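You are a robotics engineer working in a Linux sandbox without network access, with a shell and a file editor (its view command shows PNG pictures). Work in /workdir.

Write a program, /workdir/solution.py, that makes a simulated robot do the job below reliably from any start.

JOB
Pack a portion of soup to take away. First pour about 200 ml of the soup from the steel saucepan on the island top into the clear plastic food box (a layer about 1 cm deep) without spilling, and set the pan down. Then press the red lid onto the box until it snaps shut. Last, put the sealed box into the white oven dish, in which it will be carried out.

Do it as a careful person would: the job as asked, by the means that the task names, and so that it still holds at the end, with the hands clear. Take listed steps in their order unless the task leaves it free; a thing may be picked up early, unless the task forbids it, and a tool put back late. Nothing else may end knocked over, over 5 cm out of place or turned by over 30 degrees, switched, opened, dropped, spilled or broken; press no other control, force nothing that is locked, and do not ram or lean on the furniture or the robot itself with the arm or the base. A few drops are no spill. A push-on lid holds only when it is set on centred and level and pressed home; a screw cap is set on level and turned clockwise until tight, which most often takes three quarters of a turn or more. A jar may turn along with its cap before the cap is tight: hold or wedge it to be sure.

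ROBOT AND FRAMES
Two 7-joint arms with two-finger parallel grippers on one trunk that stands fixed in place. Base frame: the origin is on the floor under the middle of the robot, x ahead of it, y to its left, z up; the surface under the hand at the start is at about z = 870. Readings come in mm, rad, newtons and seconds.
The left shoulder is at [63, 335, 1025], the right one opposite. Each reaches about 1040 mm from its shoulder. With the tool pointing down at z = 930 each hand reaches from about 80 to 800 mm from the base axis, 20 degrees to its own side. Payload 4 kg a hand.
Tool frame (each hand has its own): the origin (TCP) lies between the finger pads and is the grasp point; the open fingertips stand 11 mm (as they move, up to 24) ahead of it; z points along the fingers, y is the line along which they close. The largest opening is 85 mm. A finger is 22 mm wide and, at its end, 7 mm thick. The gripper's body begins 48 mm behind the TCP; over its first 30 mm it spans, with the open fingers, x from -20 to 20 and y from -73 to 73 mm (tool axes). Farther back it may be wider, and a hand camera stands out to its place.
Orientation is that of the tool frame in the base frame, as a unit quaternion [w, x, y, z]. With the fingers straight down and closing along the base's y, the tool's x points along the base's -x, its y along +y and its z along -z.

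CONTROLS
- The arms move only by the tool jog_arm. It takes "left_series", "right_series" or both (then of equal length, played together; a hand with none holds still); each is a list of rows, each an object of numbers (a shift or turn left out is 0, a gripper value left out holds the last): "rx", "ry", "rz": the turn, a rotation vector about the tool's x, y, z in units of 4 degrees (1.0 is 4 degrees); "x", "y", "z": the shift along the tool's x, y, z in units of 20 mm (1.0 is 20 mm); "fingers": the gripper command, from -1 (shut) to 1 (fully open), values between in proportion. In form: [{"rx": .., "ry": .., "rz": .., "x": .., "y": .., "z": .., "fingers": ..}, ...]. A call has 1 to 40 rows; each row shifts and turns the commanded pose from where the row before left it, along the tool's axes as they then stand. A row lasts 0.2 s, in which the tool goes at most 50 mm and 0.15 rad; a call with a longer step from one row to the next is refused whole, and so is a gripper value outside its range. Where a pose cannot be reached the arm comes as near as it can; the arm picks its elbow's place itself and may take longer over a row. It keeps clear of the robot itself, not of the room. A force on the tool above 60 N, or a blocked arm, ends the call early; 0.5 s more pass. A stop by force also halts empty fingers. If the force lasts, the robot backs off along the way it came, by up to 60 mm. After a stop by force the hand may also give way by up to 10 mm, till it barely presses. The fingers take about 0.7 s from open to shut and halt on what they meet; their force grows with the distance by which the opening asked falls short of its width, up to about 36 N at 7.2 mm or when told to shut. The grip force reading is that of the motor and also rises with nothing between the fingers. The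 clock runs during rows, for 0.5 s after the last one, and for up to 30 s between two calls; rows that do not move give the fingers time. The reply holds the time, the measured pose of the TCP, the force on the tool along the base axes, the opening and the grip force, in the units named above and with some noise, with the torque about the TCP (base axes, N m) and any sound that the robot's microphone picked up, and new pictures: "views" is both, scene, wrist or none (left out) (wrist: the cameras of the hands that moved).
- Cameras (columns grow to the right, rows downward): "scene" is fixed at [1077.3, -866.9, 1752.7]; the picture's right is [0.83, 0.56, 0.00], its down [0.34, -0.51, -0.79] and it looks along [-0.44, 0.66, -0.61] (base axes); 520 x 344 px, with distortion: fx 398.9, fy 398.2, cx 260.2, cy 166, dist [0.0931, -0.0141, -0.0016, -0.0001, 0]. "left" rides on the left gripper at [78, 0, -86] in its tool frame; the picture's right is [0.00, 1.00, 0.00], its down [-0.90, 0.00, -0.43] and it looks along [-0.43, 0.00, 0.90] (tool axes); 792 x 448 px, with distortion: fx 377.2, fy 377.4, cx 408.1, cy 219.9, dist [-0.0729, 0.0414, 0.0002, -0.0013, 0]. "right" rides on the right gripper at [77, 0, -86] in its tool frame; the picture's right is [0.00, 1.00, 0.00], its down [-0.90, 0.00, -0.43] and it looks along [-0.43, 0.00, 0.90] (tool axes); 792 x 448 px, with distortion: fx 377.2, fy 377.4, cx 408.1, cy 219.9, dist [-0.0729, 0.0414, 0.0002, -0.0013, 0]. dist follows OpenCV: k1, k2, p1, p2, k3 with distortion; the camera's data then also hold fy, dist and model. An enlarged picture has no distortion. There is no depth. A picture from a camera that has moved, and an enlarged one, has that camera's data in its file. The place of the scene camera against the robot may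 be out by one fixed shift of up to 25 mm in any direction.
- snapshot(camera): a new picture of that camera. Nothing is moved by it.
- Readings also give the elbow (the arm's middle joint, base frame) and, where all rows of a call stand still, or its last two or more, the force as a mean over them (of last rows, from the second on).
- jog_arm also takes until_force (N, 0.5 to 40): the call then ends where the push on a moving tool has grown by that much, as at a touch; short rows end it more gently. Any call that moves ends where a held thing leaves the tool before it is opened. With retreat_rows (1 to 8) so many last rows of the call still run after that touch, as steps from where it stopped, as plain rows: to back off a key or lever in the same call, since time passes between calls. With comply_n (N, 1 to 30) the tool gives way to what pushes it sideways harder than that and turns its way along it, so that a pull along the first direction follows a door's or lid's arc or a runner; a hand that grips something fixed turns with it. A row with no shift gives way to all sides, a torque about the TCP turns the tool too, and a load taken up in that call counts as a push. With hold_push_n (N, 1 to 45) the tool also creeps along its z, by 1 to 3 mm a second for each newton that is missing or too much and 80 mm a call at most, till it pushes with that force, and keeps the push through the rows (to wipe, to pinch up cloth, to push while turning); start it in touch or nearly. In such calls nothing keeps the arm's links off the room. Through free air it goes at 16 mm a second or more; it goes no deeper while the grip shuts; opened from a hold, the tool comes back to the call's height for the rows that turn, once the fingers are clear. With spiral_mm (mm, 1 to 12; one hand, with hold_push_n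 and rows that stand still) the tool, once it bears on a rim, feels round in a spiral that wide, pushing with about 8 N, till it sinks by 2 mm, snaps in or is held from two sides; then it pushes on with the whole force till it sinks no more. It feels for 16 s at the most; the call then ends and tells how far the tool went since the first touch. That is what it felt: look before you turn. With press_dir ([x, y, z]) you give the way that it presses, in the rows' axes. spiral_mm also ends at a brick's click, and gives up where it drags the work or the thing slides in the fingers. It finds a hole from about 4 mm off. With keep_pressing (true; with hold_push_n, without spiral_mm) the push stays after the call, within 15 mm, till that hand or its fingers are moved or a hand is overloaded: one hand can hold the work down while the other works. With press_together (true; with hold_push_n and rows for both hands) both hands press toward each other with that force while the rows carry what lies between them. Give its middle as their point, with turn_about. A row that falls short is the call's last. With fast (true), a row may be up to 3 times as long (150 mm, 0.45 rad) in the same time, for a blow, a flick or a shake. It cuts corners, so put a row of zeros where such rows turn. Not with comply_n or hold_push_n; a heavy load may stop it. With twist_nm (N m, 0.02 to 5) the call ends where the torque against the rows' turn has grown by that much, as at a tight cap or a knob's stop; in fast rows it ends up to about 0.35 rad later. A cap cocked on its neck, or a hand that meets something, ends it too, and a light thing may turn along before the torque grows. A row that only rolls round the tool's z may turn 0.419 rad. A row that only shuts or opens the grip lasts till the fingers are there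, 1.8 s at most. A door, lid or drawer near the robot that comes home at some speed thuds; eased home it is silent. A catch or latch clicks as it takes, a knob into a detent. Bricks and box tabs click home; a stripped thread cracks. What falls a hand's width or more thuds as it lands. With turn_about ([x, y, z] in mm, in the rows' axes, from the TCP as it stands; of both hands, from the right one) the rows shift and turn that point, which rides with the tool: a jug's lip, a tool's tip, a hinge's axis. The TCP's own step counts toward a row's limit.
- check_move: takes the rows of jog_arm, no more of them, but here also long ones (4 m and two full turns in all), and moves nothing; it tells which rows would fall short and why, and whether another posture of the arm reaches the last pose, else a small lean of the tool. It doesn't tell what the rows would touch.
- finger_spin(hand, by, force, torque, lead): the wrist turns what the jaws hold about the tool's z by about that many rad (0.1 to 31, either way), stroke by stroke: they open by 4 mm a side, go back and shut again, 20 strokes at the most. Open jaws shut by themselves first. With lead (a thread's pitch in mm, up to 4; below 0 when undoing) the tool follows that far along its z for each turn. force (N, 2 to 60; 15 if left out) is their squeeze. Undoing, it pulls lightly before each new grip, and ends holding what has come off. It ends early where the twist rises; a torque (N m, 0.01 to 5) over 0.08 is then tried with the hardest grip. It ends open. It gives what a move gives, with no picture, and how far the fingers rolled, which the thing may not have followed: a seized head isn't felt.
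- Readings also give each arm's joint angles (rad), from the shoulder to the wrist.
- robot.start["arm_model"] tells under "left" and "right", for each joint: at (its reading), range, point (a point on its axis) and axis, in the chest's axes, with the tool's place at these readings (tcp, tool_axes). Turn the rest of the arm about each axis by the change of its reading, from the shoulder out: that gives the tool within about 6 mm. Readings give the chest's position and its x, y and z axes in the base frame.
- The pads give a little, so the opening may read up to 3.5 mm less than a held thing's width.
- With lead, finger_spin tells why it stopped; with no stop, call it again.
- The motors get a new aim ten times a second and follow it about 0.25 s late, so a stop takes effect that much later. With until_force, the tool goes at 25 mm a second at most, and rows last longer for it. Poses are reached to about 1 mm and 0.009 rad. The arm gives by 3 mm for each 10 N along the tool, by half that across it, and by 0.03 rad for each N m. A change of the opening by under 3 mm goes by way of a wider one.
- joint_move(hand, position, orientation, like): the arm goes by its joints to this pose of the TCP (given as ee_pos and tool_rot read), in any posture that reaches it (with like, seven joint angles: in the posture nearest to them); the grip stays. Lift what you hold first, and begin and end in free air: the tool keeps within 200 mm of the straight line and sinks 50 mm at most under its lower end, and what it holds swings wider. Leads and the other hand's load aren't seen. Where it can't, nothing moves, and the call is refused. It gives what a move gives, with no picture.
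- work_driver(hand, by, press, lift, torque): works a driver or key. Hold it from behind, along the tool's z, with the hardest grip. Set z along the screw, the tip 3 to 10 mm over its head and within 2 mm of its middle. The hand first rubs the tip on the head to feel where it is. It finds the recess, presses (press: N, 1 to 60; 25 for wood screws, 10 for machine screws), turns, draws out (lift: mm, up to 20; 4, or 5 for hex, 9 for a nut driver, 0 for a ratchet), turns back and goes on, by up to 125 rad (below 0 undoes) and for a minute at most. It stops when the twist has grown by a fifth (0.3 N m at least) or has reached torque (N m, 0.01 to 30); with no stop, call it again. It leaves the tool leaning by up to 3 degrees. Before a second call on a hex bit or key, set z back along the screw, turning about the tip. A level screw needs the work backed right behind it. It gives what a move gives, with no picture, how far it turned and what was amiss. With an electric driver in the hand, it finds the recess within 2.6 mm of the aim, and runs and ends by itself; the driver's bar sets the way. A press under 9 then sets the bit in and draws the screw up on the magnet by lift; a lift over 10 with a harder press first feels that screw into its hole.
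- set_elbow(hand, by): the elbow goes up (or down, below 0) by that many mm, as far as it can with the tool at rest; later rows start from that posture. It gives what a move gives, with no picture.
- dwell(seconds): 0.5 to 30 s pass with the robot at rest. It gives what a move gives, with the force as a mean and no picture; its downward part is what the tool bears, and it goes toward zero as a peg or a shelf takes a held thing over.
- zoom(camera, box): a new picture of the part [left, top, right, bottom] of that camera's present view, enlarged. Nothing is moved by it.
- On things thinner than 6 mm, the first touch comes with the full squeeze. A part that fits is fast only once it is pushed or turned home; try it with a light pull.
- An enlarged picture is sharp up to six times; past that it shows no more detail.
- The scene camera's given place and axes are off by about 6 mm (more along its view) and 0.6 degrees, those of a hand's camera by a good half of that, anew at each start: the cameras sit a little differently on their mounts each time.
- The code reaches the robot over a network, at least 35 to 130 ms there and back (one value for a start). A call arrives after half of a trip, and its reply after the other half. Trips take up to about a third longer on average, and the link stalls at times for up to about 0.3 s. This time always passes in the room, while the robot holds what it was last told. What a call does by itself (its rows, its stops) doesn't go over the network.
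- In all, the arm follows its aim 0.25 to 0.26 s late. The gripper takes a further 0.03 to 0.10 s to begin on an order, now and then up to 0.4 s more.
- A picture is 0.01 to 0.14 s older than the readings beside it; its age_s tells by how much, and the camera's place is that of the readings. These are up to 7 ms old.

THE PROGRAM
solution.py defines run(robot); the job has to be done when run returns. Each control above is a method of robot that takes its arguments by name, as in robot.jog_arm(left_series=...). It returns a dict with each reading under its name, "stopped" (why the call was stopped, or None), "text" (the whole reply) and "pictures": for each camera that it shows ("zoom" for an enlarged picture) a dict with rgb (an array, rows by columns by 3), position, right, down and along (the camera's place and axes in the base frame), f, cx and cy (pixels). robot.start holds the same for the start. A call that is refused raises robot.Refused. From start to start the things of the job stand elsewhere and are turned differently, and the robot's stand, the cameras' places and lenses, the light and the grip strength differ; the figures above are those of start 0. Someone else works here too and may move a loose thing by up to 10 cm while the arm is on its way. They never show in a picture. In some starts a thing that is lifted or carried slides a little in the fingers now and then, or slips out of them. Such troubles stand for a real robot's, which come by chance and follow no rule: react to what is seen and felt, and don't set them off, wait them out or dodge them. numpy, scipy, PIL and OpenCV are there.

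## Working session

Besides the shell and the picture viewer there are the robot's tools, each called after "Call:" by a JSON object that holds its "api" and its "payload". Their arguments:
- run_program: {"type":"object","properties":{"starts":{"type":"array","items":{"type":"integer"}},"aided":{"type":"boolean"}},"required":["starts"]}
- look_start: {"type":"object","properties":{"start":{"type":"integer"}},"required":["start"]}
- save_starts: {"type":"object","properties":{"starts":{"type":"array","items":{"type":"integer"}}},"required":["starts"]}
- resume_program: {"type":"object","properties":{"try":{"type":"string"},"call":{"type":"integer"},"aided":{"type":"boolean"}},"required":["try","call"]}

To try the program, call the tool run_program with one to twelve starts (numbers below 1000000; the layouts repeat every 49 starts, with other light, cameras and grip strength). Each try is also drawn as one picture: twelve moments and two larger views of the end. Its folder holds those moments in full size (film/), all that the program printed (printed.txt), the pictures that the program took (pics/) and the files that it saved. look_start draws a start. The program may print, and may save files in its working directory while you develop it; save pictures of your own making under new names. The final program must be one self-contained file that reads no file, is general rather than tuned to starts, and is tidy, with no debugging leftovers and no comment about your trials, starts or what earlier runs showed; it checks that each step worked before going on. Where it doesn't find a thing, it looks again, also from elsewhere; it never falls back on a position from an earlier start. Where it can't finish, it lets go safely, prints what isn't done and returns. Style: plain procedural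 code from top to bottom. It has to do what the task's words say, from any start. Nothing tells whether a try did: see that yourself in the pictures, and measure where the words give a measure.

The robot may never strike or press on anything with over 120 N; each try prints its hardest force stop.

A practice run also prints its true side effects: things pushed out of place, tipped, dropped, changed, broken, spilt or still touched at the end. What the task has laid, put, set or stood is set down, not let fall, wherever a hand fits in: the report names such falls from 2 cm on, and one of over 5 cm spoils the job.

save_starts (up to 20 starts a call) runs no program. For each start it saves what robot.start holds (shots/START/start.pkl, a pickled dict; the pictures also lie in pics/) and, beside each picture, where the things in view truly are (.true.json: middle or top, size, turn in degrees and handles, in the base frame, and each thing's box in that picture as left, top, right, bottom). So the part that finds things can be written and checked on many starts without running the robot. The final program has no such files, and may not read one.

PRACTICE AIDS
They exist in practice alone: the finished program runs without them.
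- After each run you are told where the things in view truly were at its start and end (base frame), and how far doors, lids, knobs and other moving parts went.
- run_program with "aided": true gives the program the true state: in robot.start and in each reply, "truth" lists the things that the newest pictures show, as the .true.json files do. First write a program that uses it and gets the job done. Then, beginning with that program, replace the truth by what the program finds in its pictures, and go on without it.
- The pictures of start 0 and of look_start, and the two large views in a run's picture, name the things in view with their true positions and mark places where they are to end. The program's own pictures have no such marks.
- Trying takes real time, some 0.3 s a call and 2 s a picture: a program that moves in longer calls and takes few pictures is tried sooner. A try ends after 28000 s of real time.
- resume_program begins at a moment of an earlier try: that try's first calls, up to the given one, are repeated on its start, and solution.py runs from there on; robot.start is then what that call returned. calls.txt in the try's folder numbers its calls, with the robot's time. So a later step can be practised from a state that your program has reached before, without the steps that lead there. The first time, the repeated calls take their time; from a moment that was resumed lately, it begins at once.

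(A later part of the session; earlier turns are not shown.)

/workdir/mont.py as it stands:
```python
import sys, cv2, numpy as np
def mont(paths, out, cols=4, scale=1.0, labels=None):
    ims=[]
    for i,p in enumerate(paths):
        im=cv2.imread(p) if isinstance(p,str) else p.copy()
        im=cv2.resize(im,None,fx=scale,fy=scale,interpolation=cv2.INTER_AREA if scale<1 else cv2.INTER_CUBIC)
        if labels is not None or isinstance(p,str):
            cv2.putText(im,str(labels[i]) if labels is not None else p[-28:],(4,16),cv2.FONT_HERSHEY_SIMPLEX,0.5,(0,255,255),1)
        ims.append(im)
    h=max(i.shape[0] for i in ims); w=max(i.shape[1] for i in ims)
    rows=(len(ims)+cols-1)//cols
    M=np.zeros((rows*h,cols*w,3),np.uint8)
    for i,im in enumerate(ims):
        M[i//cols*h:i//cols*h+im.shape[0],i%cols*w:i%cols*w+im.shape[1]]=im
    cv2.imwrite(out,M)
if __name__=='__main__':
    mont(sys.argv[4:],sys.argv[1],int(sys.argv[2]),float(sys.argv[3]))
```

```bash
cd /workdir; cat v10.py; cat logs.py; cat vdev.py; cat src/x2.py; ls runs | tail -30; ls /tmp/*.py
```

```text
exec(open('vdev.py').read())
S=sorted(pickle.load(open('/tmp/S.pkl','rb')),key=lambda d:d['f'])
SOUP=ring(166,166,83,85)
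ev0=evidence
def ev1(view,image,name,poses):
    _, outer, inner, _, _ = probe(view, image, poses, SOUP)
    return np.hstack([np.tanh((inner - outer)[..., 3] / K),ev0(view,image,name,poses)])
G=shift(-118, 0, 61.4) @ turn(y=-39) @ turn(z=180) @ DOWN
def pitch(h): g=inv(h); return np.degrees(np.arctan2(-g[2,2],g[0,2]))
if sys.argv[1]=='a':
  R=[]
  for d in S:
    NOW.update(d['now']); T=tool_pose(d['camera']); v=straighten(d['pic']); t=truth(d,'pan'); r=[pitch(inv(T)@t)]
    for K in (.25,.12):
        evidence=ev1
        p,q=fit(v,'pan',T@inv(G),[3,2,0,0,6,.5],shift(-220,0,88)); r+=[q*100,pitch(inv(T)@p)-r[0]]
    R.append(r)
  R=np.array(sorted(R)); print(R)
else:
  rng=np.random.default_rng(0); K=.2
  for d in logs('measure pan','0[34]*','hand')[-40:]+[d for d in logs('pick pan','0[34]*','hand') if 'saucepan' in d['seen']][-30:]:
    v=straighten(d['pic']); t=truth(d,'pan'); g=t@shift(*rng.normal(size=2)*4)@turn(z=rng.normal()*2); out=d['f'].ljust(11)+d['tag'][:4]
    for evidence in (ev0,ev1):
        p,q=fit(v,'pan',g if d['tag'][0]=='m' else with_handle(v,g),[5,5,0,0,0,3]); e=inv(t)@p; out+=f" | q{q:.2f} {str(e[:2,3]):14} {yaw_of(e):5.1f} grasp y {place(e,[-118,0,0])[1]:5.1f} tail {place(e,[-211,0,0])[1]:5.1f}"
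    print(out)
import pickle,glob
def logs(tag,runs='*',cam=None):
    out=[]
    for f in sorted(glob.glob(f'/workdir/runs/{runs}/log*.pkl')):
        if f.split('/')[-2]<'036': continue
        d=pickle.load(open(f,'rb'))
        if d['tag'].startswith(tag) and (cam is None or (d['camera']=='scene')==(cam=='scene')): d['f']=f.split('runs/')[1].replace('_start','s').replace('/log','-')[:-4]; out.append(d)
    return out
import pickle,glob,json,sys,time
exec(open('/workdir/src/core.py').read()); exec(open('/workdir/src/see.py').read())
from logs import logs
from mont import mont
np.set_printoptions(precision=1, suppress=True, linewidth=200)
TN={'pan':'saucepan','box':'food box','lid':'lid','dish':'oven dish'}
def truth(d,name,near=None):
    t=d['truth'][TN[name]]; c=np.array(t['centre'],float)
    if name=='pan':
        v=np.array(t['handles'][0])-c; u=v[:2]/norm(v[:2]); yaw=bearing(-u)
        if t['tilt']<1: yaw=t['yaw']+180; tilt=0
        else: tilt=np.degrees(np.arctan2(v[2],norm(v[:2])))-18.2
        return shift(*c)@turn(z=yaw)@turn(y=tilt)@shift(83,0,-48.5)
    yaw=t['yaw']+180
    if near is not None: yaw=yaw_of(near)+wrap(yaw-yaw_of(near),180)
    if name=='lid':
        tilt=turn(y=-3.7 if abs(wrap(yaw-t['yaw']))>90 else 3.7) if c[2]<890 and t['tilt']>2 else np.eye(4)
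        return shift(*c)@turn(z=yaw)@tilt@shift(z=-8.5)
    return standing(c[0],c[1],yaw)
def unroll(view,pose,tr,W=15,s=3):
    offs=np.arange(-W,W,1/s)
    n=len(tr); k=np.arange(0,n-1,0.125); P=np.stack([np.interp(k,np.arange(n),tr.reshape(n,6)[:,j]) for j in range(6)],1)
    pts=P[None,:,:3]+offs[::-1,None,None]*P[None,:,3:]
    M=view['projection']@pose
    im=np.nan_to_num(np.vstack([sample(view,view['image'],pose[None],p) for p in pts]))
    im=(im*1.35).clip(0,255).astype(np.uint8)[...,::-1].copy(); im[W*s,::12]=(0,255,0); im[-1]=0
    return im
def DBG(s): pass

def report(robot,hand,s):
    r=robot.snapshot(camera=hand)
    t=true_pose('pan'); g=inv(t)@tool_pose(hand)
    DBG(f"{s}: w {opening(hand)} g {NOW[hand+'_finger_force']} F {NOW[hand+'_contact_force']} T {norm(NOW[hand+'_torque']):.2f} tcp {g[:3,3]} pitch {np.degrees(np.arctan2(-g[2,2],g[0,2])):.1f} pan z {t[2,3]:.0f} tilt {TRUTH['saucepan']['tilt']} stop {str(NOW['stopped'])[:60]}")
    return t
def run(robot):
    robot=Spy(robot); note(robot.start); hand='left'
    print(robot.start['text'][:600])
    t=report(robot,hand,'start')
    for k in range(3):
        load(robot,hand,1); t=report(robot,hand,'dwell')
    if opening(hand)<8: return
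    hold=inv(tool_pose(hand))@t
    edge=place(t,[80,0,0])
    move(robot,hand,[shift(z=TABLE+15-edge[2])@tool_pose(hand)],step=8); report(robot,hand,'low')
    touch_down(robot,hand,30,3); t=report(robot,hand,'touch')
    tilt=TRUTH['saucepan']['tilt']
    move(robot,hand,[t@shift(80)@turn(y=-tilt+2)@shift(-80)@inv(t)@tool_pose(hand)],step=8,angle=2); report(robot,hand,'level')
    touch_down(robot,hand,30,4); report(robot,hand,'down')
    set_fingers(robot,hand,60); rise(robot,hand,220); report(robot,hand,'up')
028_start2
029_start2
030_start2
031_start2
032_start2
033_start2
034_start2
035_start2
036_start2
036_start21
036_start25
036_start7
037_start2
038_start0
038_start16
038_start21
038_start25
038_start38
038_start8
039_start0
039_start2
040_start12
040_start16
040_start21
040_start3
040_start4
040_start6
041_start2
042_start2
043_start12
/tmp/s1.py
```

```bash
cd /workdir; grep -v cand runs/040_start21/printed.txt | head -60; echo ------; grep -v cand runs/040_start12/printed.txt | head -110; cat /tmp/s1.py
```

```text
19s   view right az 0 station (80, 400) cost 0.00
19s found box [ 740.5 -210.2  870. ] 0 #2 err [-0.5  3.8  0. ] rot [0.  0.  0.4]
30s   view right az 0 station (80, 400) cost 0.00
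30s found pan [ 647.7 -611.5  870. ] 28 #4 err [ 5.   3.2 -0.5] rot [0.  0.  1.5]
43s   view left az 0 station (80, 400) cost 0.00
43s found lid [444.1 273.5 873.3] 0 #6 err [ 3.5  3.5 -1.4] rot [0.  1.4 0.2]
59s   view left az 0 station (65, 400) cost 0.15
66s   view left az 0 station (80, 400) cost 0.00
66s found dish [728.4 129.  870. ] 83 #9 err [ 4.3 -1.9  0. ] rot [0.  0.  0.1]
66s draw box [-170.    0.]
66s slide box right grasp 3
97s     measured box q 0.33
97s   measure box #10 err [-5.2 -1.1  0. ] rot [0.  0.  0.3]
106s pinch at -10.0
112s slid w 8.1 F [1.0, 0.1, 2.4] None
122s   view right az 0 station (80, 400) cost 0.00
122s found box [ 561.6 -211.5  870. ] 0 #11 err [-1.4  4.5  0. ] rot [0.  0.  0.2]
127s   view right az 0 station (80, 400) cost 0.00
127s found pan [ 647.3 -611.6  870. ] 28 #12 err [ 4.6  3.3 -0.5] rot [0.  0.  1.6]
127s plan right heading 88 pan yaw 28 [-0.7  0.6  0.4  1.3 -0.9  1.4  1.7]
140s   view left az 0 station (45, 460) cost 0.00
141s     measured pan q 0.40
141s   measure pan #13 err [ 1.4  4.1 -0.5] rot [0.  0.  1.3]
143s     measured pan q 0.40
143s   measure pan #14 err [ 1.8  3.  -0.5] rot [0.  0.  0.8]
147s pan touched at -3.5
148s     held pan q 0.35
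148s    hold pan change [-0.1 -0.2 -3.3] [-0. -0. -0.] #15 err [ 2.1  3.7 -3.8] rot [-0.  -0.   0.8]
153s     held pan q 0.30
153s    hold pan change [-13.8   1.5 -29.1] [0.  7.8 0.3] #16 err [3.7 1.5 1.3] rot [-0.2 -2.1 -0.1]
155s     held pan q 0.33
155s    hold pan change [ 0.2 -0.4 -1.2] [ 0.   0.3 -0.2] #17 err [ 3.9  1.4 -0.1] rot [ 0.1 -1.5 -0.6]
167s     held pan q 0.40
167s    hold pan change [-1.3 -0.8 -6.1] [-0.   1.6 -0.5] #18 err [ 1.4  1.4 -5.6] rot [-0.4  0.2 -0.5]
167s     measured box q 0.31
167s   measure box #19 err [3.3 0.1 0. ] rot [0.  0.  0.7]
179s     held pan q 0.42
179s    hold pan change [-2.2 -1.2 -7.6] [0.  2.  0.4] #20 err [ 0.6  1.1 -6.2] rot [0.1 0.6 0.3]
180s     held pan q 0.44
180s    hold pan change [0.5 0.1 1.5] [ 0.  -0.4  0.2] #21 err [ 1.6  1.  -4.8] rot [-0.  -0.2  0.3]
184s     held pan q 0.27
184s    hold pan change [ -5.9   1.  -22. ] [0.  5.9 0.1] #22 err [ 0.8  3.5 24.2] rot [-0.7 -6.9  1. ]
184s    tilt 33.0 poured 0.30
Not done: pouring the soup, sealing the box, putting the box into the dish (the pan slipped out of the hand).
cpu 51.582640432000005
------
20s   view left az 0 station (80, 400) cost 0.00
20s found box [497.8  86.3 870. ] 102 #2 err [0.4 0.1 0. ] rot [ 0.   0.  -0.1]
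29s   view right az 0 station (80, 400) cost 0.00
29s found pan [ 520.1 -295.8  870. ] 71 #4 err [-0.2 -0.1 -0.5] rot [0.  0.  0.3]
29s twist pan by -120
29s slide pan right grasp 13
37s     measured pan q 0.35
37s   measure pan #5 err [ 1.2  0.9 -0.5] rot [0.  0.  1.7]
45s pinch at -9.0
57s slid w 6.3 F [-0.7, 1.0, 3.4] None
73s   view left az 0 station (80, 400) cost 0.00
73s found box [497.6  86.4 870. ] 102 #6 err [0.4 0.4 0. ] rot [ 0.   0.  -0.1]
84s   view right az 0 station (80, 400) cost 0.00
84s found pan [ 520.9 -295.5  870. ] -44 #7 err [ 0.8 -0.5 -0.5] rot [ 0.   0.  -0.7]
84s plan left heading 56 pan yaw -44 [ 0.8  0.5 -0.4  1.5  0.6  0.7 -0.7]
97s refused right it found no way there; nothing moved
102s   view right az -125 station (45, 460) cost 2.01
103s     measured pan q 0.49
103s   measure pan #8 err [-1.6  0.5 -0.5] rot [ 0.   0.  -0.8]
105s     measured pan q 0.43
105s   measure pan #9 err [-1.7  0.2 -0.5] rot [0.  0.  0.7]
109s pan touched at -3.1
110s     held pan q 0.28
110s    hold pan change [-0.5 -1.   1.4] [-0.  0. -0.] #10 err [-2.9 -0.1  0.9] rot [-0.   0.   0.7]
115s     held pan q 0.35
115s    hold pan change [-18.9   1.4 -37.6] [-0.  10.2  0.3] #11 err [-3.4 -0.2  1.4] rot [-0.1 -0.5  0.2]
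118s     held pan q 0.38
118s    hold pan change [1.2 1.  0.2] [ 0.  -0.   0.2] #12 err [-2.8 -0.6  1.5] rot [-0.1 -0.5  0.1]
131s     held pan q 0.50
131s    hold pan change [ 0.7 -0.2 -2.6] [ 0.   0.7 -0.2] #13 err [-3.5 -2.1  0.1] rot [-1.6 -0.1  0.3]
131s     measured box q 0.17
131s   measure box #14 err [-1.4 -1.6  0. ] rot [ 0.  0. -0.]
142s     held pan q 0.49
142s    hold pan change [ 0.4 -0.4 -2.8] [ 0.   0.7 -0.1] #15 err [-3.1 -1.5 -0.1] rot [-0.1 -0.4 -0.3]
145s     held pan q 0.42
145s    hold pan change [ 0.5  0.3 -1.1] [0.  0.3 0.1] #16 err [-3.7  0.8  0.5] rot [-0.1 -0.3  0.6]
145s    tilt 33.0 poured -0.19
149s     held pan q 0.42
149s    hold pan change [ 0.4  0.4 -1.5] [0.  0.4 0. ] #17 err [-4.   0.7  0.2] rot [-0.4 -0.1  0.6]
149s    tilt 34.5 poured -0.01
151s     held pan q 0.43
151s    hold pan change [ 0.1  0.2 -1.6] [-0.   0.4  0. ] #18 err [-3.8 -0.9  1.3] rot [-0.  -0.7 -0.1]
151s    tilt 36.0 poured 0.24
153s     held pan q 0.42
153s    hold pan change [ 0.6  0.  -1.8] [-0.   0.5  0. ] #19 err [-3.3  0.1  0.2] rot [ 0.6 -0.4 -0. ]
153s    tilt 37.5 poured 0.36
156s     held pan q 0.41
156s    hold pan change [ 0.3 -0.1 -1.8] [ 0.   0.5 -0. ] #20 err [-4.1 -0.1  0.5] rot [-0.4 -0.3  0.5]
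156s    tilt 38.9 poured -0.04
158s     held pan q 0.41
158s    hold pan change [-0.1  0.5 -2.2] [0.  0.6 0.1] #21 err [-4.6 -0.3 -0.1] rot [ 0.1 -0.  -0.2]
158s    tilt 40.4 poured 0.11
160s     held pan q 0.41
160s    hold pan change [-0.   0.1 -1.9] [0.  0.5 0. ] #22 err [-3.9 -0.2  0.5] rot [ 0.  -0.5  0.1]
160s    tilt 41.9 poured 0.76
162s     held pan q 0.42
162s    hold pan change [ 0.3  0.5 -1.6] [0.  0.4 0.1] #23 err [-3.7 -0.3  0.3] rot [ 0.2 -0.2 -0.1]
162s    tilt 42.9 poured 0.88
164s     held pan q 0.43
164s    hold pan change [ 0.4  0.4 -1.8] [0.  0.5 0.1] #24 err [-3.3 -0.   1.5] rot [ 0.  -0.6  0. ]
164s    tilt 43.8 poured 1.29
167s     held pan q 0.42
167s    hold pan change [ 0.8  0.2 -1.8] [0.  0.5 0. ] #25 err [-3.7 -0.1  0.2] rot [-0.1 -0.2  0.1]
167s    tilt 44.2 poured 1.50
169s     held pan q 0.42
169s    hold pan change [ 0.6  0.1 -1.9] [-0.   0.5 -0. ] #26 err [-3.6 -0.1  0.2] rot [-0.1 -0.2  0.1]
169s    tilt 44.5 poured 1.80
171s     held pan q 0.42
171s    hold pan change [ 0.5 -0.  -1.8] [0.  0.5 0. ] #27 err [-3.1 -0.3  1. ] rot [-0.2 -0.5  0.3]
171s    tilt 44.7 poured 1.58
173s     held pan q 0.42
173s    hold pan change [ 0.5  0.  -1.7] [-0.   0.4  0. ] #28 err [-3.1 -0.3  1.1] rot [-0.2 -0.5  0.3]
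173s    tilt 44.9 poured 1.71
176s     held pan q 0.42
176s    hold pan change [ 0.5  0.  -2.1] [ 0.   0.5 -0. ] #29 err [-3.7 -0.3 -0. ] rot [ 0.2 -0.1 -0.1]
176s    tilt 45.1 poured 1.90
178s     held pan q 0.43
178s    hold pan change [ 0.5  0.1 -2. ] [ 0.   0.5 -0. ] #30 err [-3.7 -0.3 -0.3] rot [ 0.2  0.1 -0.1]
178s    tilt 45.3 poured 1.69
180s     held pan q 0.42
180s    hold pan change [ 0.9  0.  -2.2] [-0.   0.6 -0.1] #31 err [-2.8 -0.8  0.4] rot [ 0.  -0.3 -0.1]
180s    tilt 45.5 poured 1.87
182s     held pan q 0.42
182s    hold pan change [ 0.7  0.  -2.1] [-0.   0.5 -0.1] #32 err [-3.7 -1.3 -0.2] rot [ 0.5  0.  -0.5]
182s    tilt 45.7 poured 1.94
184s     held pan q 0.42
184s    hold pan change [ 0.8  0.1 -2.1] [-0.   0.6 -0. ] #33 err [-2.5 -0.4  0.5] rot [-0.1 -0.3  0. ]
184s    tilt 45.9 poured 2.17
188s     held pan q 0.46
188s    hold pan change [ 0.2 -0.6 -3.2] [-0.   0.8 -0.3] #34 err [-3.4 -1.1 -0.9] rot [-0.2 -0.1 -0.3]
196s     held pan q 0.46
196s    hold pan change [ 0.6 -0.8 -2.8] [ 0.   0.7 -0.2] #35 err [-4.  -1.5 -0.5] rot [-0.4 -0.2 -0.1]
196s dosed 2.11
207s     held pan q 0.42
207s    hold pan change [ -7.6   0.6 -22.4] [-0.   6.   0.2] #36 err [-2.9  0.7  1.8] rot [ 0.3 -0.8  0.2]
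230s   view left az 0 station (80, 400) cost 0.00
230s found lid [390.6 320.3 876.2] -0 #38 err [0.2 0.3 1.6] rot [ 0.3  1.7 -0.2]
236s   view left az 0 station (80, 400) cost 0.00
236s found box [497.8  86.1 870. ] 102 #39 err [0.1 0.2 0. ] rot [ 0.   0.  -0.1]
236s lid plan left [-0.   0.   0.2  1.8 -0.   1.3  0.2]
244s     measured lid q 0.87
244s   measure lid #40 err [-0.5 -0.2 -0. ] rot [-0.3  1.3 -0.8]
246s     measured lid q 0.77
246s   measure lid #41 err [-2.7 -0.  -0.2] rot [-0.5  0.  -0.8]
252s pinch at -0.0
271s   view right az 50 station (45, 460) cost 0.12
271s     measured box q 0.24
271s   measure box #42 err [ 1.2 -3.4  0. ] rot [0.  0.  0.1]
275s     held lid q 0.71
275s    hold lid change [-2.5 -0.2 -1.1] [ 0.5 -1.6 -1.3] #43 err [-2.9  0.3  0.7] rot [ 5.   3.  -1.1]
import pickle,sys,numpy as np,cv2
exec(open('solution.py').read())
run=sys.argv[1]; ids=list(map(int,sys.argv[2:]))
ims=[]
for i in ids:
    d=pickle.load(open(f'runs/{run}/log{i:03d}.pkl','rb'))
    NOW.update(d['now']); TRUTH.update(d['truth'])
    h=d['camera']
    if h in HANDS and 'saucepan' in d['seen']:
        t=true_pose('pan'); hold=inv(tool_pose(h))@t
        g=inv(hold)
        print(i,d['tag'],'t',NOW['time'],'w',opening(h),'g',NOW[h+'_finger_force'],'F',NOW[h+'_contact_force'],'T',NOW[h+'_torque'],'tcp in pan',g[:3,3],'pitch',round(np.degrees(np.arctan2(-g[2,2],g[0,2])),1),'pan tilt',round(np.degrees(np.arcsin(-t[2,0])),1))
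    im=cv2.resize(d['pic']['rgb'],(528,299)); cv2.putText(im,str(i),(5,20),0,.7,(255,255,0),2); ims.append(im)
while len(ims)%3: ims.append(ims[0]*0)
cv2.imwrite('view/m.png',np.vstack([np.hstack(ims[k:k+3]) for k in range(0,len(ims),3)])[...,::-1])
```

```bash
cd /workdir; for d in runs/00* runs/01*; do echo "== $d"; head -c 900 $d/printed.txt | cut -c1-220; done 2>/dev/null | head -230
```

```text
== runs/004_start0
{'saucepan': {'name': 'saucepan', 'centre': [480.0, -446.0, 919.0], 'size': [344.0, 178.0, 97.0], 'yaw': -134.0, 'tilt': 0, 'foot_top_z': [870.0, 967.0], 'handles': [[404.0, -524.0, 955.0]]}, 'food box': {'name': 'food b
go err=2.9,0.2 t=2.0 left p=[ 426.2  269.9 1032.3] z=[-0.43 -0.   -0.9 ] x=[-0.9  -0.    0.43] F=[0.2, 0.8, 0.1] M=[0.0, 0.04, -0.02] w=85.3 g=0.0 stop=None
taken
Traceback (most recent call last):
== runs/005_start0
{'saucepan': {'name': 'saucepan', 'centre': [480.0, -446.0, 919.0], 'size': [344.0, 178.0, 97.0], 'yaw': -134.0, 'tilt': 0, 'foot_top_z': [870.0, 967.0], 'handles': [[404.0, -524.0, 955.0]]}, 'food box': {'name': 'food b
go err=2.2,0.1 t=2.0 left p=[ 425.4  270.3 1032.4] z=[-0.43  0.   -0.9 ] x=[-0.9   0.    0.43] F=[0.2, 0.8, 0.2] M=[0.0, 0.03, -0.02] w=85.3 g=0.0 stop=None
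time: 2.0
left_ee_pos: [425.4, 270.3, 1032.
== runs/006_start0
lid1 [283.81  86.07 945.24] [0.5  0.87 0.01] [ 1.85  1.2   0.7   1.6   0.43  1.66 -2.38] 0.3815028833217198
refused it found no way there; nothing moved
lid1 [ 297.9   110.48 1005.68] [ 0.32  0.55 -0.77] [ 1.1   0.38 -0.17  1.78  0.55  1.52  0.64] 0.5216570577900217
jm t=4.9 left p=[ 298.   110.4 1130.2] z=[ 0.31  0.55 -0.77] x=[-0.39 -0.67 -0.63] F=[0.2, 0.8, 0.1] M=[0.0, 0.04, -0.02] w=85.3 g=0.0 stop=None
   q [1.957, 0.356, 1.045, 1.539, 0.328, 1.689, 1.192]
go err=2.4,0.3 t=6.3 left p=[ 299.9  111.7 1005.4] z=[ 0.32  0.55 -0.77] x=[-0.38 -0.67 -0.64] F=[0.2, -1.1, -0.3] M=[-0.01, -0.01, -0.02] w=85.3 g=0.1 stop=None
box1 [483.   209.21 954.79] [ 0.17 -0.98  0.06] [ 1.99 -1.39  2.14  1.98 -0.68  0.87  2.47] 0.5550277293419061
go err=1.3,0.3 t=9.0 left p=[ 299.9  111.7 1128.7] z=[ 0.32  0.55 -0.77] x=[-0.38 -0.67 -0.63] F=[0.2, 0.0, 0.7] M=[0.06, -0.01, 0.05] w=85.3 g=0.0 stop=None
jm
== runs/007_start0
grip t=1.4 left p=[ 361.9  103.9 1141.5] z=[ 0.  0. -1.] x=[-1.  0.  0.] F=[0.1, -0.2, -0.9] M=[0.01, 0.03, 0.01] w=0.0 g=29.5 stop=None
go err=2.2,0.1 t=3.6 left p=[359.  269.8 926.9] z=[ 0. -0. -1.] x=[-1.  0. -0.] F=[0.3, -0.2, 0.2] M=[0.0, 0.02, 0.01] w=0.0 g=28.3 stop=None
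touch t=6.6 left p=[359.  269.6 909.9] z=[ 0.  0. -1.] x=[-1.  0.  0.] F=[-0.8, 0.6, 1.3] M=[0.03, -0.02, 0.0] w=0.0 g=26.0 stop=stopped in row 12 (left hand): the force on the tool changed by as much as was asked; the c
   mean [-0.39, 0.03, 0.45]
dwell t=8.2 left p=[359.1 269.6 910. ] z=[ 0.  0. -1.] x=[-1.  0.  0.] F=[-1.1, -0.2, 0.6] M=[0.0, 0.03, -0.01] w=0.0 g=26.0 stop=None
go err=1.2,0.1 t=9.0 left p=[359.8 271.  924.3] z=[ 0.  0. -1.] x=[-1.  0. -0.] F=[-0.5, -0.4, 0.6] M=[-0.05, -0.05, -0.01] w=0.0 g=29.0 stop=None
go err=0.8,0.1 t=10.
== runs/008_start0
go err=2.0,0.2 t=2.7 left p=[389.5 346.2 941.9] z=[-0.  0. -1.] x=[-1.  0.  0.] F=[0.0, -0.6, -0.1] M=[0.01, 0.02, 0.01] w=27.6 g=0.2 stop=None
touch t=7.5 left p=[389.4 345.9 911.6] z=[ 0.  0. -1.] x=[-1.  0.  0.] F=[-0.2, 0.7, 0.7] M=[-0.05, -0.03, 0.0] w=27.6 g=0.1 stop=stopped in row 21 (left hand):
grip t=8.5 left p=[389.5 345.8 912.2] z=[ 0.  0. -1.] x=[-1.  0.  0.] F=[0.2, 0.2, 2.0] M=[-0.02, -0.01, -0.02] w=12.2 g=35.4 stop=None
dwell mean [0.37, 0.04, 1.89] t=10.1 left p=[389.4 345.8 912.2] z=[ 0.  0. -1.] x=[-1.  0.  0.] F=[-0.5, -0.3, 1.5] M=[-0.02, -0.02, 0.0] w=12.2 g=35.6 stop=None
go err=1.1,0.1 t=11.5 left p=[390.1 345.9 951.4] z=[ 0.  0. -1.] x=[-1.  0.  0.] F=[-0.1, -0.4, 0.1] M=[0.0, 0.02, 0.0] w=12.2 g=36.4 stop=None
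dwell mean [0.04, -0.15, -0.61] t=15.1 left p=[389.8 345.8 951. ] z=[ 0.  0. -1.] x=[-1.  0.  0.] F=[-0.1, 0.1, 0.3] M=[0.04, -0.03, 0.03] w=12.2 g=36.1 
== runs/009_start0
go err=0.7,0.1 t=50.3 left p=[ 389.9  446.2 1011.7] z=[ 0.  0. -1.] x=[-1.  0.  0.] F=[0.3, -0.8, -0.3] M=[0.08, 0.06, -0.01] w=12.2 g=35.8 stop=None
go err=0.3,0.1 t=51.5 right p=[ 440.2 -486.8 1054.3] z=[ 0.59  0.6  -0.54] x=[0.38 0.39 0.84] F=[-0.2, 0.1, -11.9] M=[-1.1, 1.05, -0.01] w=19.9 g=35.5 stop=None
STOP stopped in row 4 (right hand): the held thing left the tool; the commanded pose is now the measured one
dwell mean [-0.14, 0.07, -0.06] t=57.4 right p=[ 452.9 -456.2 1057.8] z=[ 0.54  0.68 -0.51] x=[0.3  0.4  0.86] F=[-1.3, -0.3, -0.1] M=[-0.01, -0.01, -0.01] w=0.0 g=28.7 stop=None
20 [0.04, 0.07, 0.02] [0.0, 0.0, -0.06] err [ -62.26 -200.47   15.8 ] [  2.2   -1.17 -37.44] None
   TRUE saucepan [485.0, -447.0, 919.0] yaw -126.0 tilt 0 [870.0, 967.0] [[422.0, -536.0, 955.0]]
dwell mean [0.06, 0.03, 0.03] t=80.2 right p=[ 452.7 -456.7 1048. ] z=[ 0.54  0.68 -0.51] x=[0.3  0.4  0.
== runs/010_start0
go err=2.0,0.2 t=1.3 right p=[ 400.8 -148.5 1101. ] z=[-0. -0. -1.] x=[-1.  0.  0.] F=[1.4, -0.8, 0.2] M=[0.02, 0.03, 0.01] w=18.9 g=0.1 stop=None
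ik [-1.17  0.3  -0.92  1.63 -0.85  1.65 -1.27] 0.39258610086498824
jm t=12.9 left p=[ 400.1  218.6 1222.9] z=[ 0.   -0.9  -0.43] x=[ 0.01  0.43 -0.9 ] F=[-0.2, 0.6, 0.2] M=[-0.04, -0.02, 0.0] w=85.3 g=0.1 stop=None
   q [-1.159, 0.297, -0.915, 1.634, -0.85, 1.651, -1.258]
go err=1.2,0.0 t=17.4 right p=[ 400.3 -450.2 1148.9] z=[ 0.  0. -1.] x=[-1.  0.  0.] F=[-0.3, -0.4, -0.5] M=[0.02, -0.04, -0.04] w=18.9 g=0.0 stop=None
ik [-1.72  0.51 -0.97  1.8  -0.64  1.16  1.91] 0.7270546297622444
jm t=22.4 right p=[ 440.3 -487.5 1082. ] z=[ 0.58  0.6  -0.55] x=[0.38 0.39 0.84] F=[0.9, -0.2, -0.1] M=[0.02, -0.04, -0.03] w=18.9 g=0.0 stop=None
   q [-1.723, 0.51, -0.977, 1.805, -0.637, 1.159, 1.902]
go err=3.0,0.2 t=23.6 right p=[ 443.3 -486.5  996.7] z=[ 
== runs/011_start0
go err=1.5,0.0 t=2.5 left p=[ 362.7  304.8 1142.4] z=[ 0.  0. -1.] x=[-1.  0.  0.] F=[0.2, -0.7, -0.1] M=[0.02, 0.04, 0.01] w=85.3 g=0.0 stop=None
ik [-0.81  0.26  0.18  1.78 -0.85  1.42  2.06] 0.6177598593551321
jm t=6.8 right p=[ 443.7 -484.2 1082. ] z=[ 0.51  0.53 -0.68] x=[0.47 0.49 0.73] F=[-0.4, -0.7, 0.9] M=[0.05, -0.01, 0.0] w=85.0 g=0.1 stop=None
   q [-0.84, 0.258, 0.145, 1.772, -0.846, 1.422, 2.056]
go err=2.4,0.2 t=8.1 right p=[ 445.2 -482.1  958.5] z=[ 0.51  0.53 -0.68] x=[0.47 0.49 0.73] F=[-0.1, 0.0, -0.3] M=[0.01, -0.02, -0.03] w=42.7 g=0.0 stop=None
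touch t=10.9 right p=[ 444.2 -482.5  947.9] z=[ 0.51  0.53 -0.68] x=[0.47 0.49 0.73] F=[0.1, -0.1, -0.5] M=[-0.01, -0.02, -0.02] w=42.7 g=0.1 stop=stopped in row 11 (right hand)
grip t=12.1 right p=[ 445.  -483.2  948.1] z=[ 0.5   0.53 -0.68] x=[0.47 0.49 0.73] F=[1.2, -0.3, 0.0] M=[-0.03, -0.01, 0.14] w=19.9 g=35.5 stop=None
== runs/012_start0
go err=2.2,0.1 t=1.9 left p=[ 361.9  306.  1142.3] z=[ 0. -0. -1.] x=[-1.  0. -0.] F=[0.1, -0.7, -0.1] M=[0.03, 0.03, 0.01] w=85.3 g=0.0 stop=None
ik [-0.81  0.26  0.18  1.78 -0.85  1.42  2.06] 0.6177598593551321
jm t=6.1 right p=[ 443.9 -483.7 1081.5] z=[ 0.51  0.53 -0.68] x=[0.47 0.49 0.73] F=[1.1, -0.2, -0.1] M=[0.04, 0.04, 0.02] w=85.0 g=0.1 stop=None
   q [-0.833, 0.257, 0.154, 1.778, -0.85, 1.419, 2.065]
go err=1.3,0.3 t=7.5 right p=[ 444.4 -482.3  959.5] z=[ 0.51  0.52 -0.68] x=[0.48 0.49 0.73] F=[0.5, -0.8, -0.7] M=[-0.01, 0.02, -0.02] w=43.2 g=0.0 stop=None
touch t=10.3 right p=[ 443.5 -483.6  947.9] z=[ 0.5   0.52 -0.69] x=[0.48 0.49 0.73] F=[-0.2, -0.4, -0.4] M=[0.01, -0.03, -0.04] w=43.2 g=0.0 stop=stopped in row 11 (right hand)
grip t=11.4 right p=[ 443.9 -483.2  947.7] z=[ 0.5   0.52 -0.69] x=[0.48 0.49 0.73] F=[2.1, 0.4, -0.5] M=[-0.01, -0.01, 0.05] w=20.4 g=35.7 stop=None
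== runs/013_start0
go err=2.1,0.3 t=1.6 left p=[ 362.   306.  1142.1] z=[ 0.   -0.01 -1.  ] x=[-1.  0. -0.] F=[0.2, 1.1, 0.1] M=[-0.02, 0.04, -0.02] w=85.3 g=0.0 stop=None
REL --- 43 135
ik [-0.81  0.26  0.18  1.78 -0.85  1.42  2.06] 0.6177598593551321
jm t=6.0 right p=[ 443.8 -483.5 1082.5] z=[ 0.51  0.53 -0.68] x=[0.48 0.49 0.73] F=[0.6, 0.6, 0.7] M=[-0.03, 0.0, 0.0] w=85.0 g=0.0 stop=None
   q [-0.838, 0.255, 0.147, 1.775, -0.845, 1.419, 2.051]
go err=3.8,0.3 t=7.1 right p=[ 445.7 -481.8  964.1] z=[ 0.51  0.53 -0.68] x=[0.47 0.49 0.73] F=[0.5, -0.4, -0.1] M=[0.03, -0.03, 0.0] w=42.6 g=0.0 stop=None
touch t=10.6 right p=[ 443.8 -483.5  948. ] z=[ 0.51  0.53 -0.68] x=[0.47 0.49 0.73] F=[0.8, 0.9, -0.2] M=[0.04, -0.01, -0.02] w=42.6 g=0.1 stop=stopped in row 14 (right hand)
grip t=11.7 right p=[ 443.8 -483.4  947.8] z=[ 0.51  0.52 -0.68] x=[0.47 0.49 0.73] F=[-0.2, 0.3, -0.1] M=[-0.08, -0.1, 0.01] w=20.2 g
== runs/014_start0
go err=1.6,0.0 t=2.4 left p=[ 362.4  305.2 1142.3] z=[ 0.  0. -1.] x=[-1.  0.  0.] F=[0.1, -0.6, -0.1] M=[0.01, 0.03, 0.01] w=85.3 g=0.0 stop=None
REL --- 53 122
ik [-1.35  0.28 -0.68  1.69 -0.5   1.22  1.66] 0.8217911631437826
jm t=6.0 right p=[ 453.  -473.7 1081.9] z=[ 0.42  0.43 -0.8 ] x=[0.55 0.58 0.6 ] F=[-0.4, -0.6, 0.9] M=[0.04, -0.01, 0.0] w=85.0 g=0.1 stop=None
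   q [-1.347, 0.274, -0.681, 1.696, -0.508, 1.216, 1.67]
go err=2.5,0.5 t=7.4 right p=[ 454.2 -472.2  945.9] z=[ 0.42  0.44 -0.8 ] x=[0.55 0.57 0.61] F=[-0.1, 0.1, -0.2] M=[0.01, -0.02, -0.03] w=55.1 g=0.0 stop=None
touch t=10.8 right p=[ 452.1 -474.6  928.9] z=[ 0.42  0.44 -0.8 ] x=[0.56 0.57 0.6 ] F=[0.1, -0.1, -0.4] M=[-0.02, -0.02, -0.02] w=55.1 g=0.1 stop=stopped in row 14 (right hand)
grip t=11.9 right p=[ 451.7 -474.1  929. ] z=[ 0.42  0.44 -0.8 ] x=[0.56 0.57 0.6 ] F=[-1.3, 0.4, 0.9] M=[0.05, 0.08, -0.05] w=23.7 g
== runs/015_start1
26.6 24.1 0.0 0.0 [0.14, -0.12, 0.09] [0.22, -0.15, -0.04]
== runs/015_start2
16.2 14.4 0.0 0.0 [0.1, -0.24, 0.09] [-0.01, -0.1, -0.01]
== runs/015_start3
23.8 21.7 0.0 0.0 [0.07, 0.1, 0.21] [0.19, 0.27, -0.1]
== runs/015_start4
17.8 16.2 0.0 0.0 [0.1, 0.2, 0.0] [-0.07, -0.02, 0.0]
== runs/015_start5
35.2 31.5 0.0 0.1 [0.12, -0.07, -0.05] [-0.23, 0.1, 0.06]
== runs/015_start6
28.3 25.7 0.0 0.0 [-0.15, 0.09, 0.19] [0.08, 0.19, 0.37]
== runs/015_start7
36.0 32.7 0.0 0.0 [0.0, -0.05, -0.28] [-0.08, -0.09, -0.16]
== runs/015_start8
32.0 28.4 0.2 0.0 [-0.26, 0.19, 0.21] [0.15, 0.06, -0.04]
== runs/016_start2
go err=1.6,0.2 t=1.7 left p=[ 361.   304.3 1187.9] z=[-0. -0. -1.] x=[-1.  0. -0.] F=[0.5, -0.7, 0.3] M=[0.0, 0.04, -0.03] w=85.2 g=0.0 stop=None
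REL --- 57 120
ik [ 1.28  0.14  2.51  2.01 -0.69  1.12  1.46] 0.524596942942007
jm t=6.5 right p=[ 360.5 -562.9 1081.6] z=[ 0.54 -0.02 -0.84] x=[ 0.84 -0.03  0.54] F=[0.7, -0.2, 0.0] M=[-0.02, 0.0, -0.03] w=85.1 g=0.0 stop=None
   q [1.183, 0.154, 2.428, 2.005, -0.71, 1.133, 1.482]
go err=1.1,0.3 t=7.9 right p=[ 360.4 -563.1  947.9] z=[ 0.54 -0.02 -0.84] x=[ 0.84 -0.03  0.54] F=[0.3, -0.1, -0.6] M=[-0.03, 0.01, -0.03] w=55.1 g=0.0 stop=None
touch t=12.0 right p=[ 360.1 -562.5  924.6] z=[ 0.54 -0.02 -0.84] x=[ 0.84 -0.03  0.54] F=[0.3, -0.9, 0.1] M=[0.02, 0.0, -0.02] w=55.1 g=0.0 stop=stopped in row 18 (right hand)
grip t=13.1 right p=[ 359.7 -562.6  924.8] z=[ 0.55 -0.02 -0.84] x=[ 0.84 -0.03  0.55] F=[1.5, -1.5, -0.1] M=[0.07, 0.1, -0.02] w=24
== runs/017_start0
g=36.1 r0=117 grip:44.3(20.0,0) lift:44.2(0.0,-0) wait:44.2(0.0,-1) move:44.1(0.0,1) wait:44.3(0.0,1) move:44.0(0.0,-0) wait:44.2(0.0,0) move:44.0(0.0,0)
g=35.3 r0=135 grip:42.2(20.4,-1) lift:39.8(19.7,-12) wait:39.6(19.7,-12) move:39.8(19.7,-12) wait:39.6(19.7,-13) move:39.2(19.7,-12) wait:39.6(19.7,-12) move:39.2(19.7,-12)
== runs/017_start1

== runs/017_start2
g=19.7 r0=117 grip:44.1(20.2,1) lift:41.3(20.9,-12) wait:41.3(20.9,-13) move:41.7(20.9,-12) wait:41.5(20.9,-12) move:41.3(20.9,-13) wait:41.1(20.9,-12) move:41.4(20.9,-12)
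g=19.2 r0=135 grip:42.1(20.5,0) lift:34.1(19.4,-10) wait:34.3(19.4,-9) move:34.0(20.0,-5) wait:34.1(20.0,-5) move:37.4(19.6,-5) wait:37.6(19.6,-6) move:43.6(0.0,1)
== runs/017_start5

== runs/017_start8
g=39.8 r0=117 grip:44.3(20.0,-0) lift:44.3(20.0,-12) wait:43.6(20.0,-10) move:43.7(20.0,-13) wait:43.3(20.0,-12) move:43.4(20.5,-12) wait:43.3(20.5,-12) move:43.1(20.5,-12)
g=38.9 r0=135 grip:42.1(20.2,2) lift:41.4(1.2,0) wait:41.9(0.2,-0) move:41.9(0.2,-0) wait:41.9(0.2,0) move:41.2(0.2,0) wait:41.2(0.2,-0) move:41.8(0.2,1)
== runs/017_start9
g=40.7 r0=117 grip:44.2(19.9,1) lift:43.8(19.9,-12) wait:43.9(19.9,-12) move:43.9(19.9,-12) wait:43.9(19.9,-12) move:43.6(19.9,-12) wait:43.8(19.9,-12) move:43.9(19.9,-13)
g=39.9 r0=135 grip:42.3(20.0,0) lift:42.1(20.0,-12) wait:41.6(20.0,-13) move:41.5(20.0,-11) wait:41.4(20.0,-12) move:41.7(20.0,-12) wait:41.7(20.0,-12) move:41.6(20.0,-12)
== runs/018_start10
G 25.2
== runs/018_start11
G 17.7
== runs/018_start12
G 15.4
== runs/018_start13
G 22.8
== runs/018_start14
G 27.9
== runs/018_start15
G 18.1
== runs/018_start16
G 29.9
== runs/018_start17
G 22.2
== runs/018_start18
G 26.0
== runs/018_start19
G 36.5
== runs/018_start20
G 26.2
== runs/018_start21
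G 16.9
== runs/019_start2
go err=1.3,0.4 t=4.2 left p=[339.4 347.1 963.4] z=[ 0.06 -0.   -1.  ] x=[-1.    0.   -0.06] F=[-0.1, 1.0, -0.7] M=[-0.01, 0.0, 0.02] w=27.7 g=0.1 stop=None
go err=1.4,0.5 t=5.5 left p=[340.6 344.7 918.9] z=[ 0.07  0.01 -1.  ] x=[-1.   -0.   -0.07] F=[0.3, 0.1, -0.6] M=[0.04, 0.0, 0.01] w=27.7 g=0.1 stop=None
touch t=7.5 left p=[341.4 345.1 911. ] z=[ 0.07  0.01 -1.  ] x=[-1.   -0.   -0.07] F=[0.1, -0.5, 0.8] M=[0.0, -0.03, -0.02] w=27.7 g=0.0 stop=stopped in row 7 (left hand): 
grip t=8.7 left p=[341.3 345.1 911.8] z=[ 0.07  0.01 -1.  ] x=[-1.   -0.   -0.07] F=[-0.2, 0.1, 2.0] M=[-0.01, 0.04, 0.02] w=11.9 g=20.0 stop=None
go err=1.4,0.0 t=10.8 left p=[ 340.5  345.5 1020.7] z=[ 0.07  0.01 -1.  ] x=[-1.   -0.   -0.07] F=[0.5, 0.2, -0.2] M=[0.06, 0.01, 0.02] w=11.9 g=19.7 stop=None
   T lid [340.0, 269.0, 992.0] -180.0 4 [977.0, 1006.0]
   T food box [353.0, -113.0, 900.0] -174.0 0 [870.0, 
```

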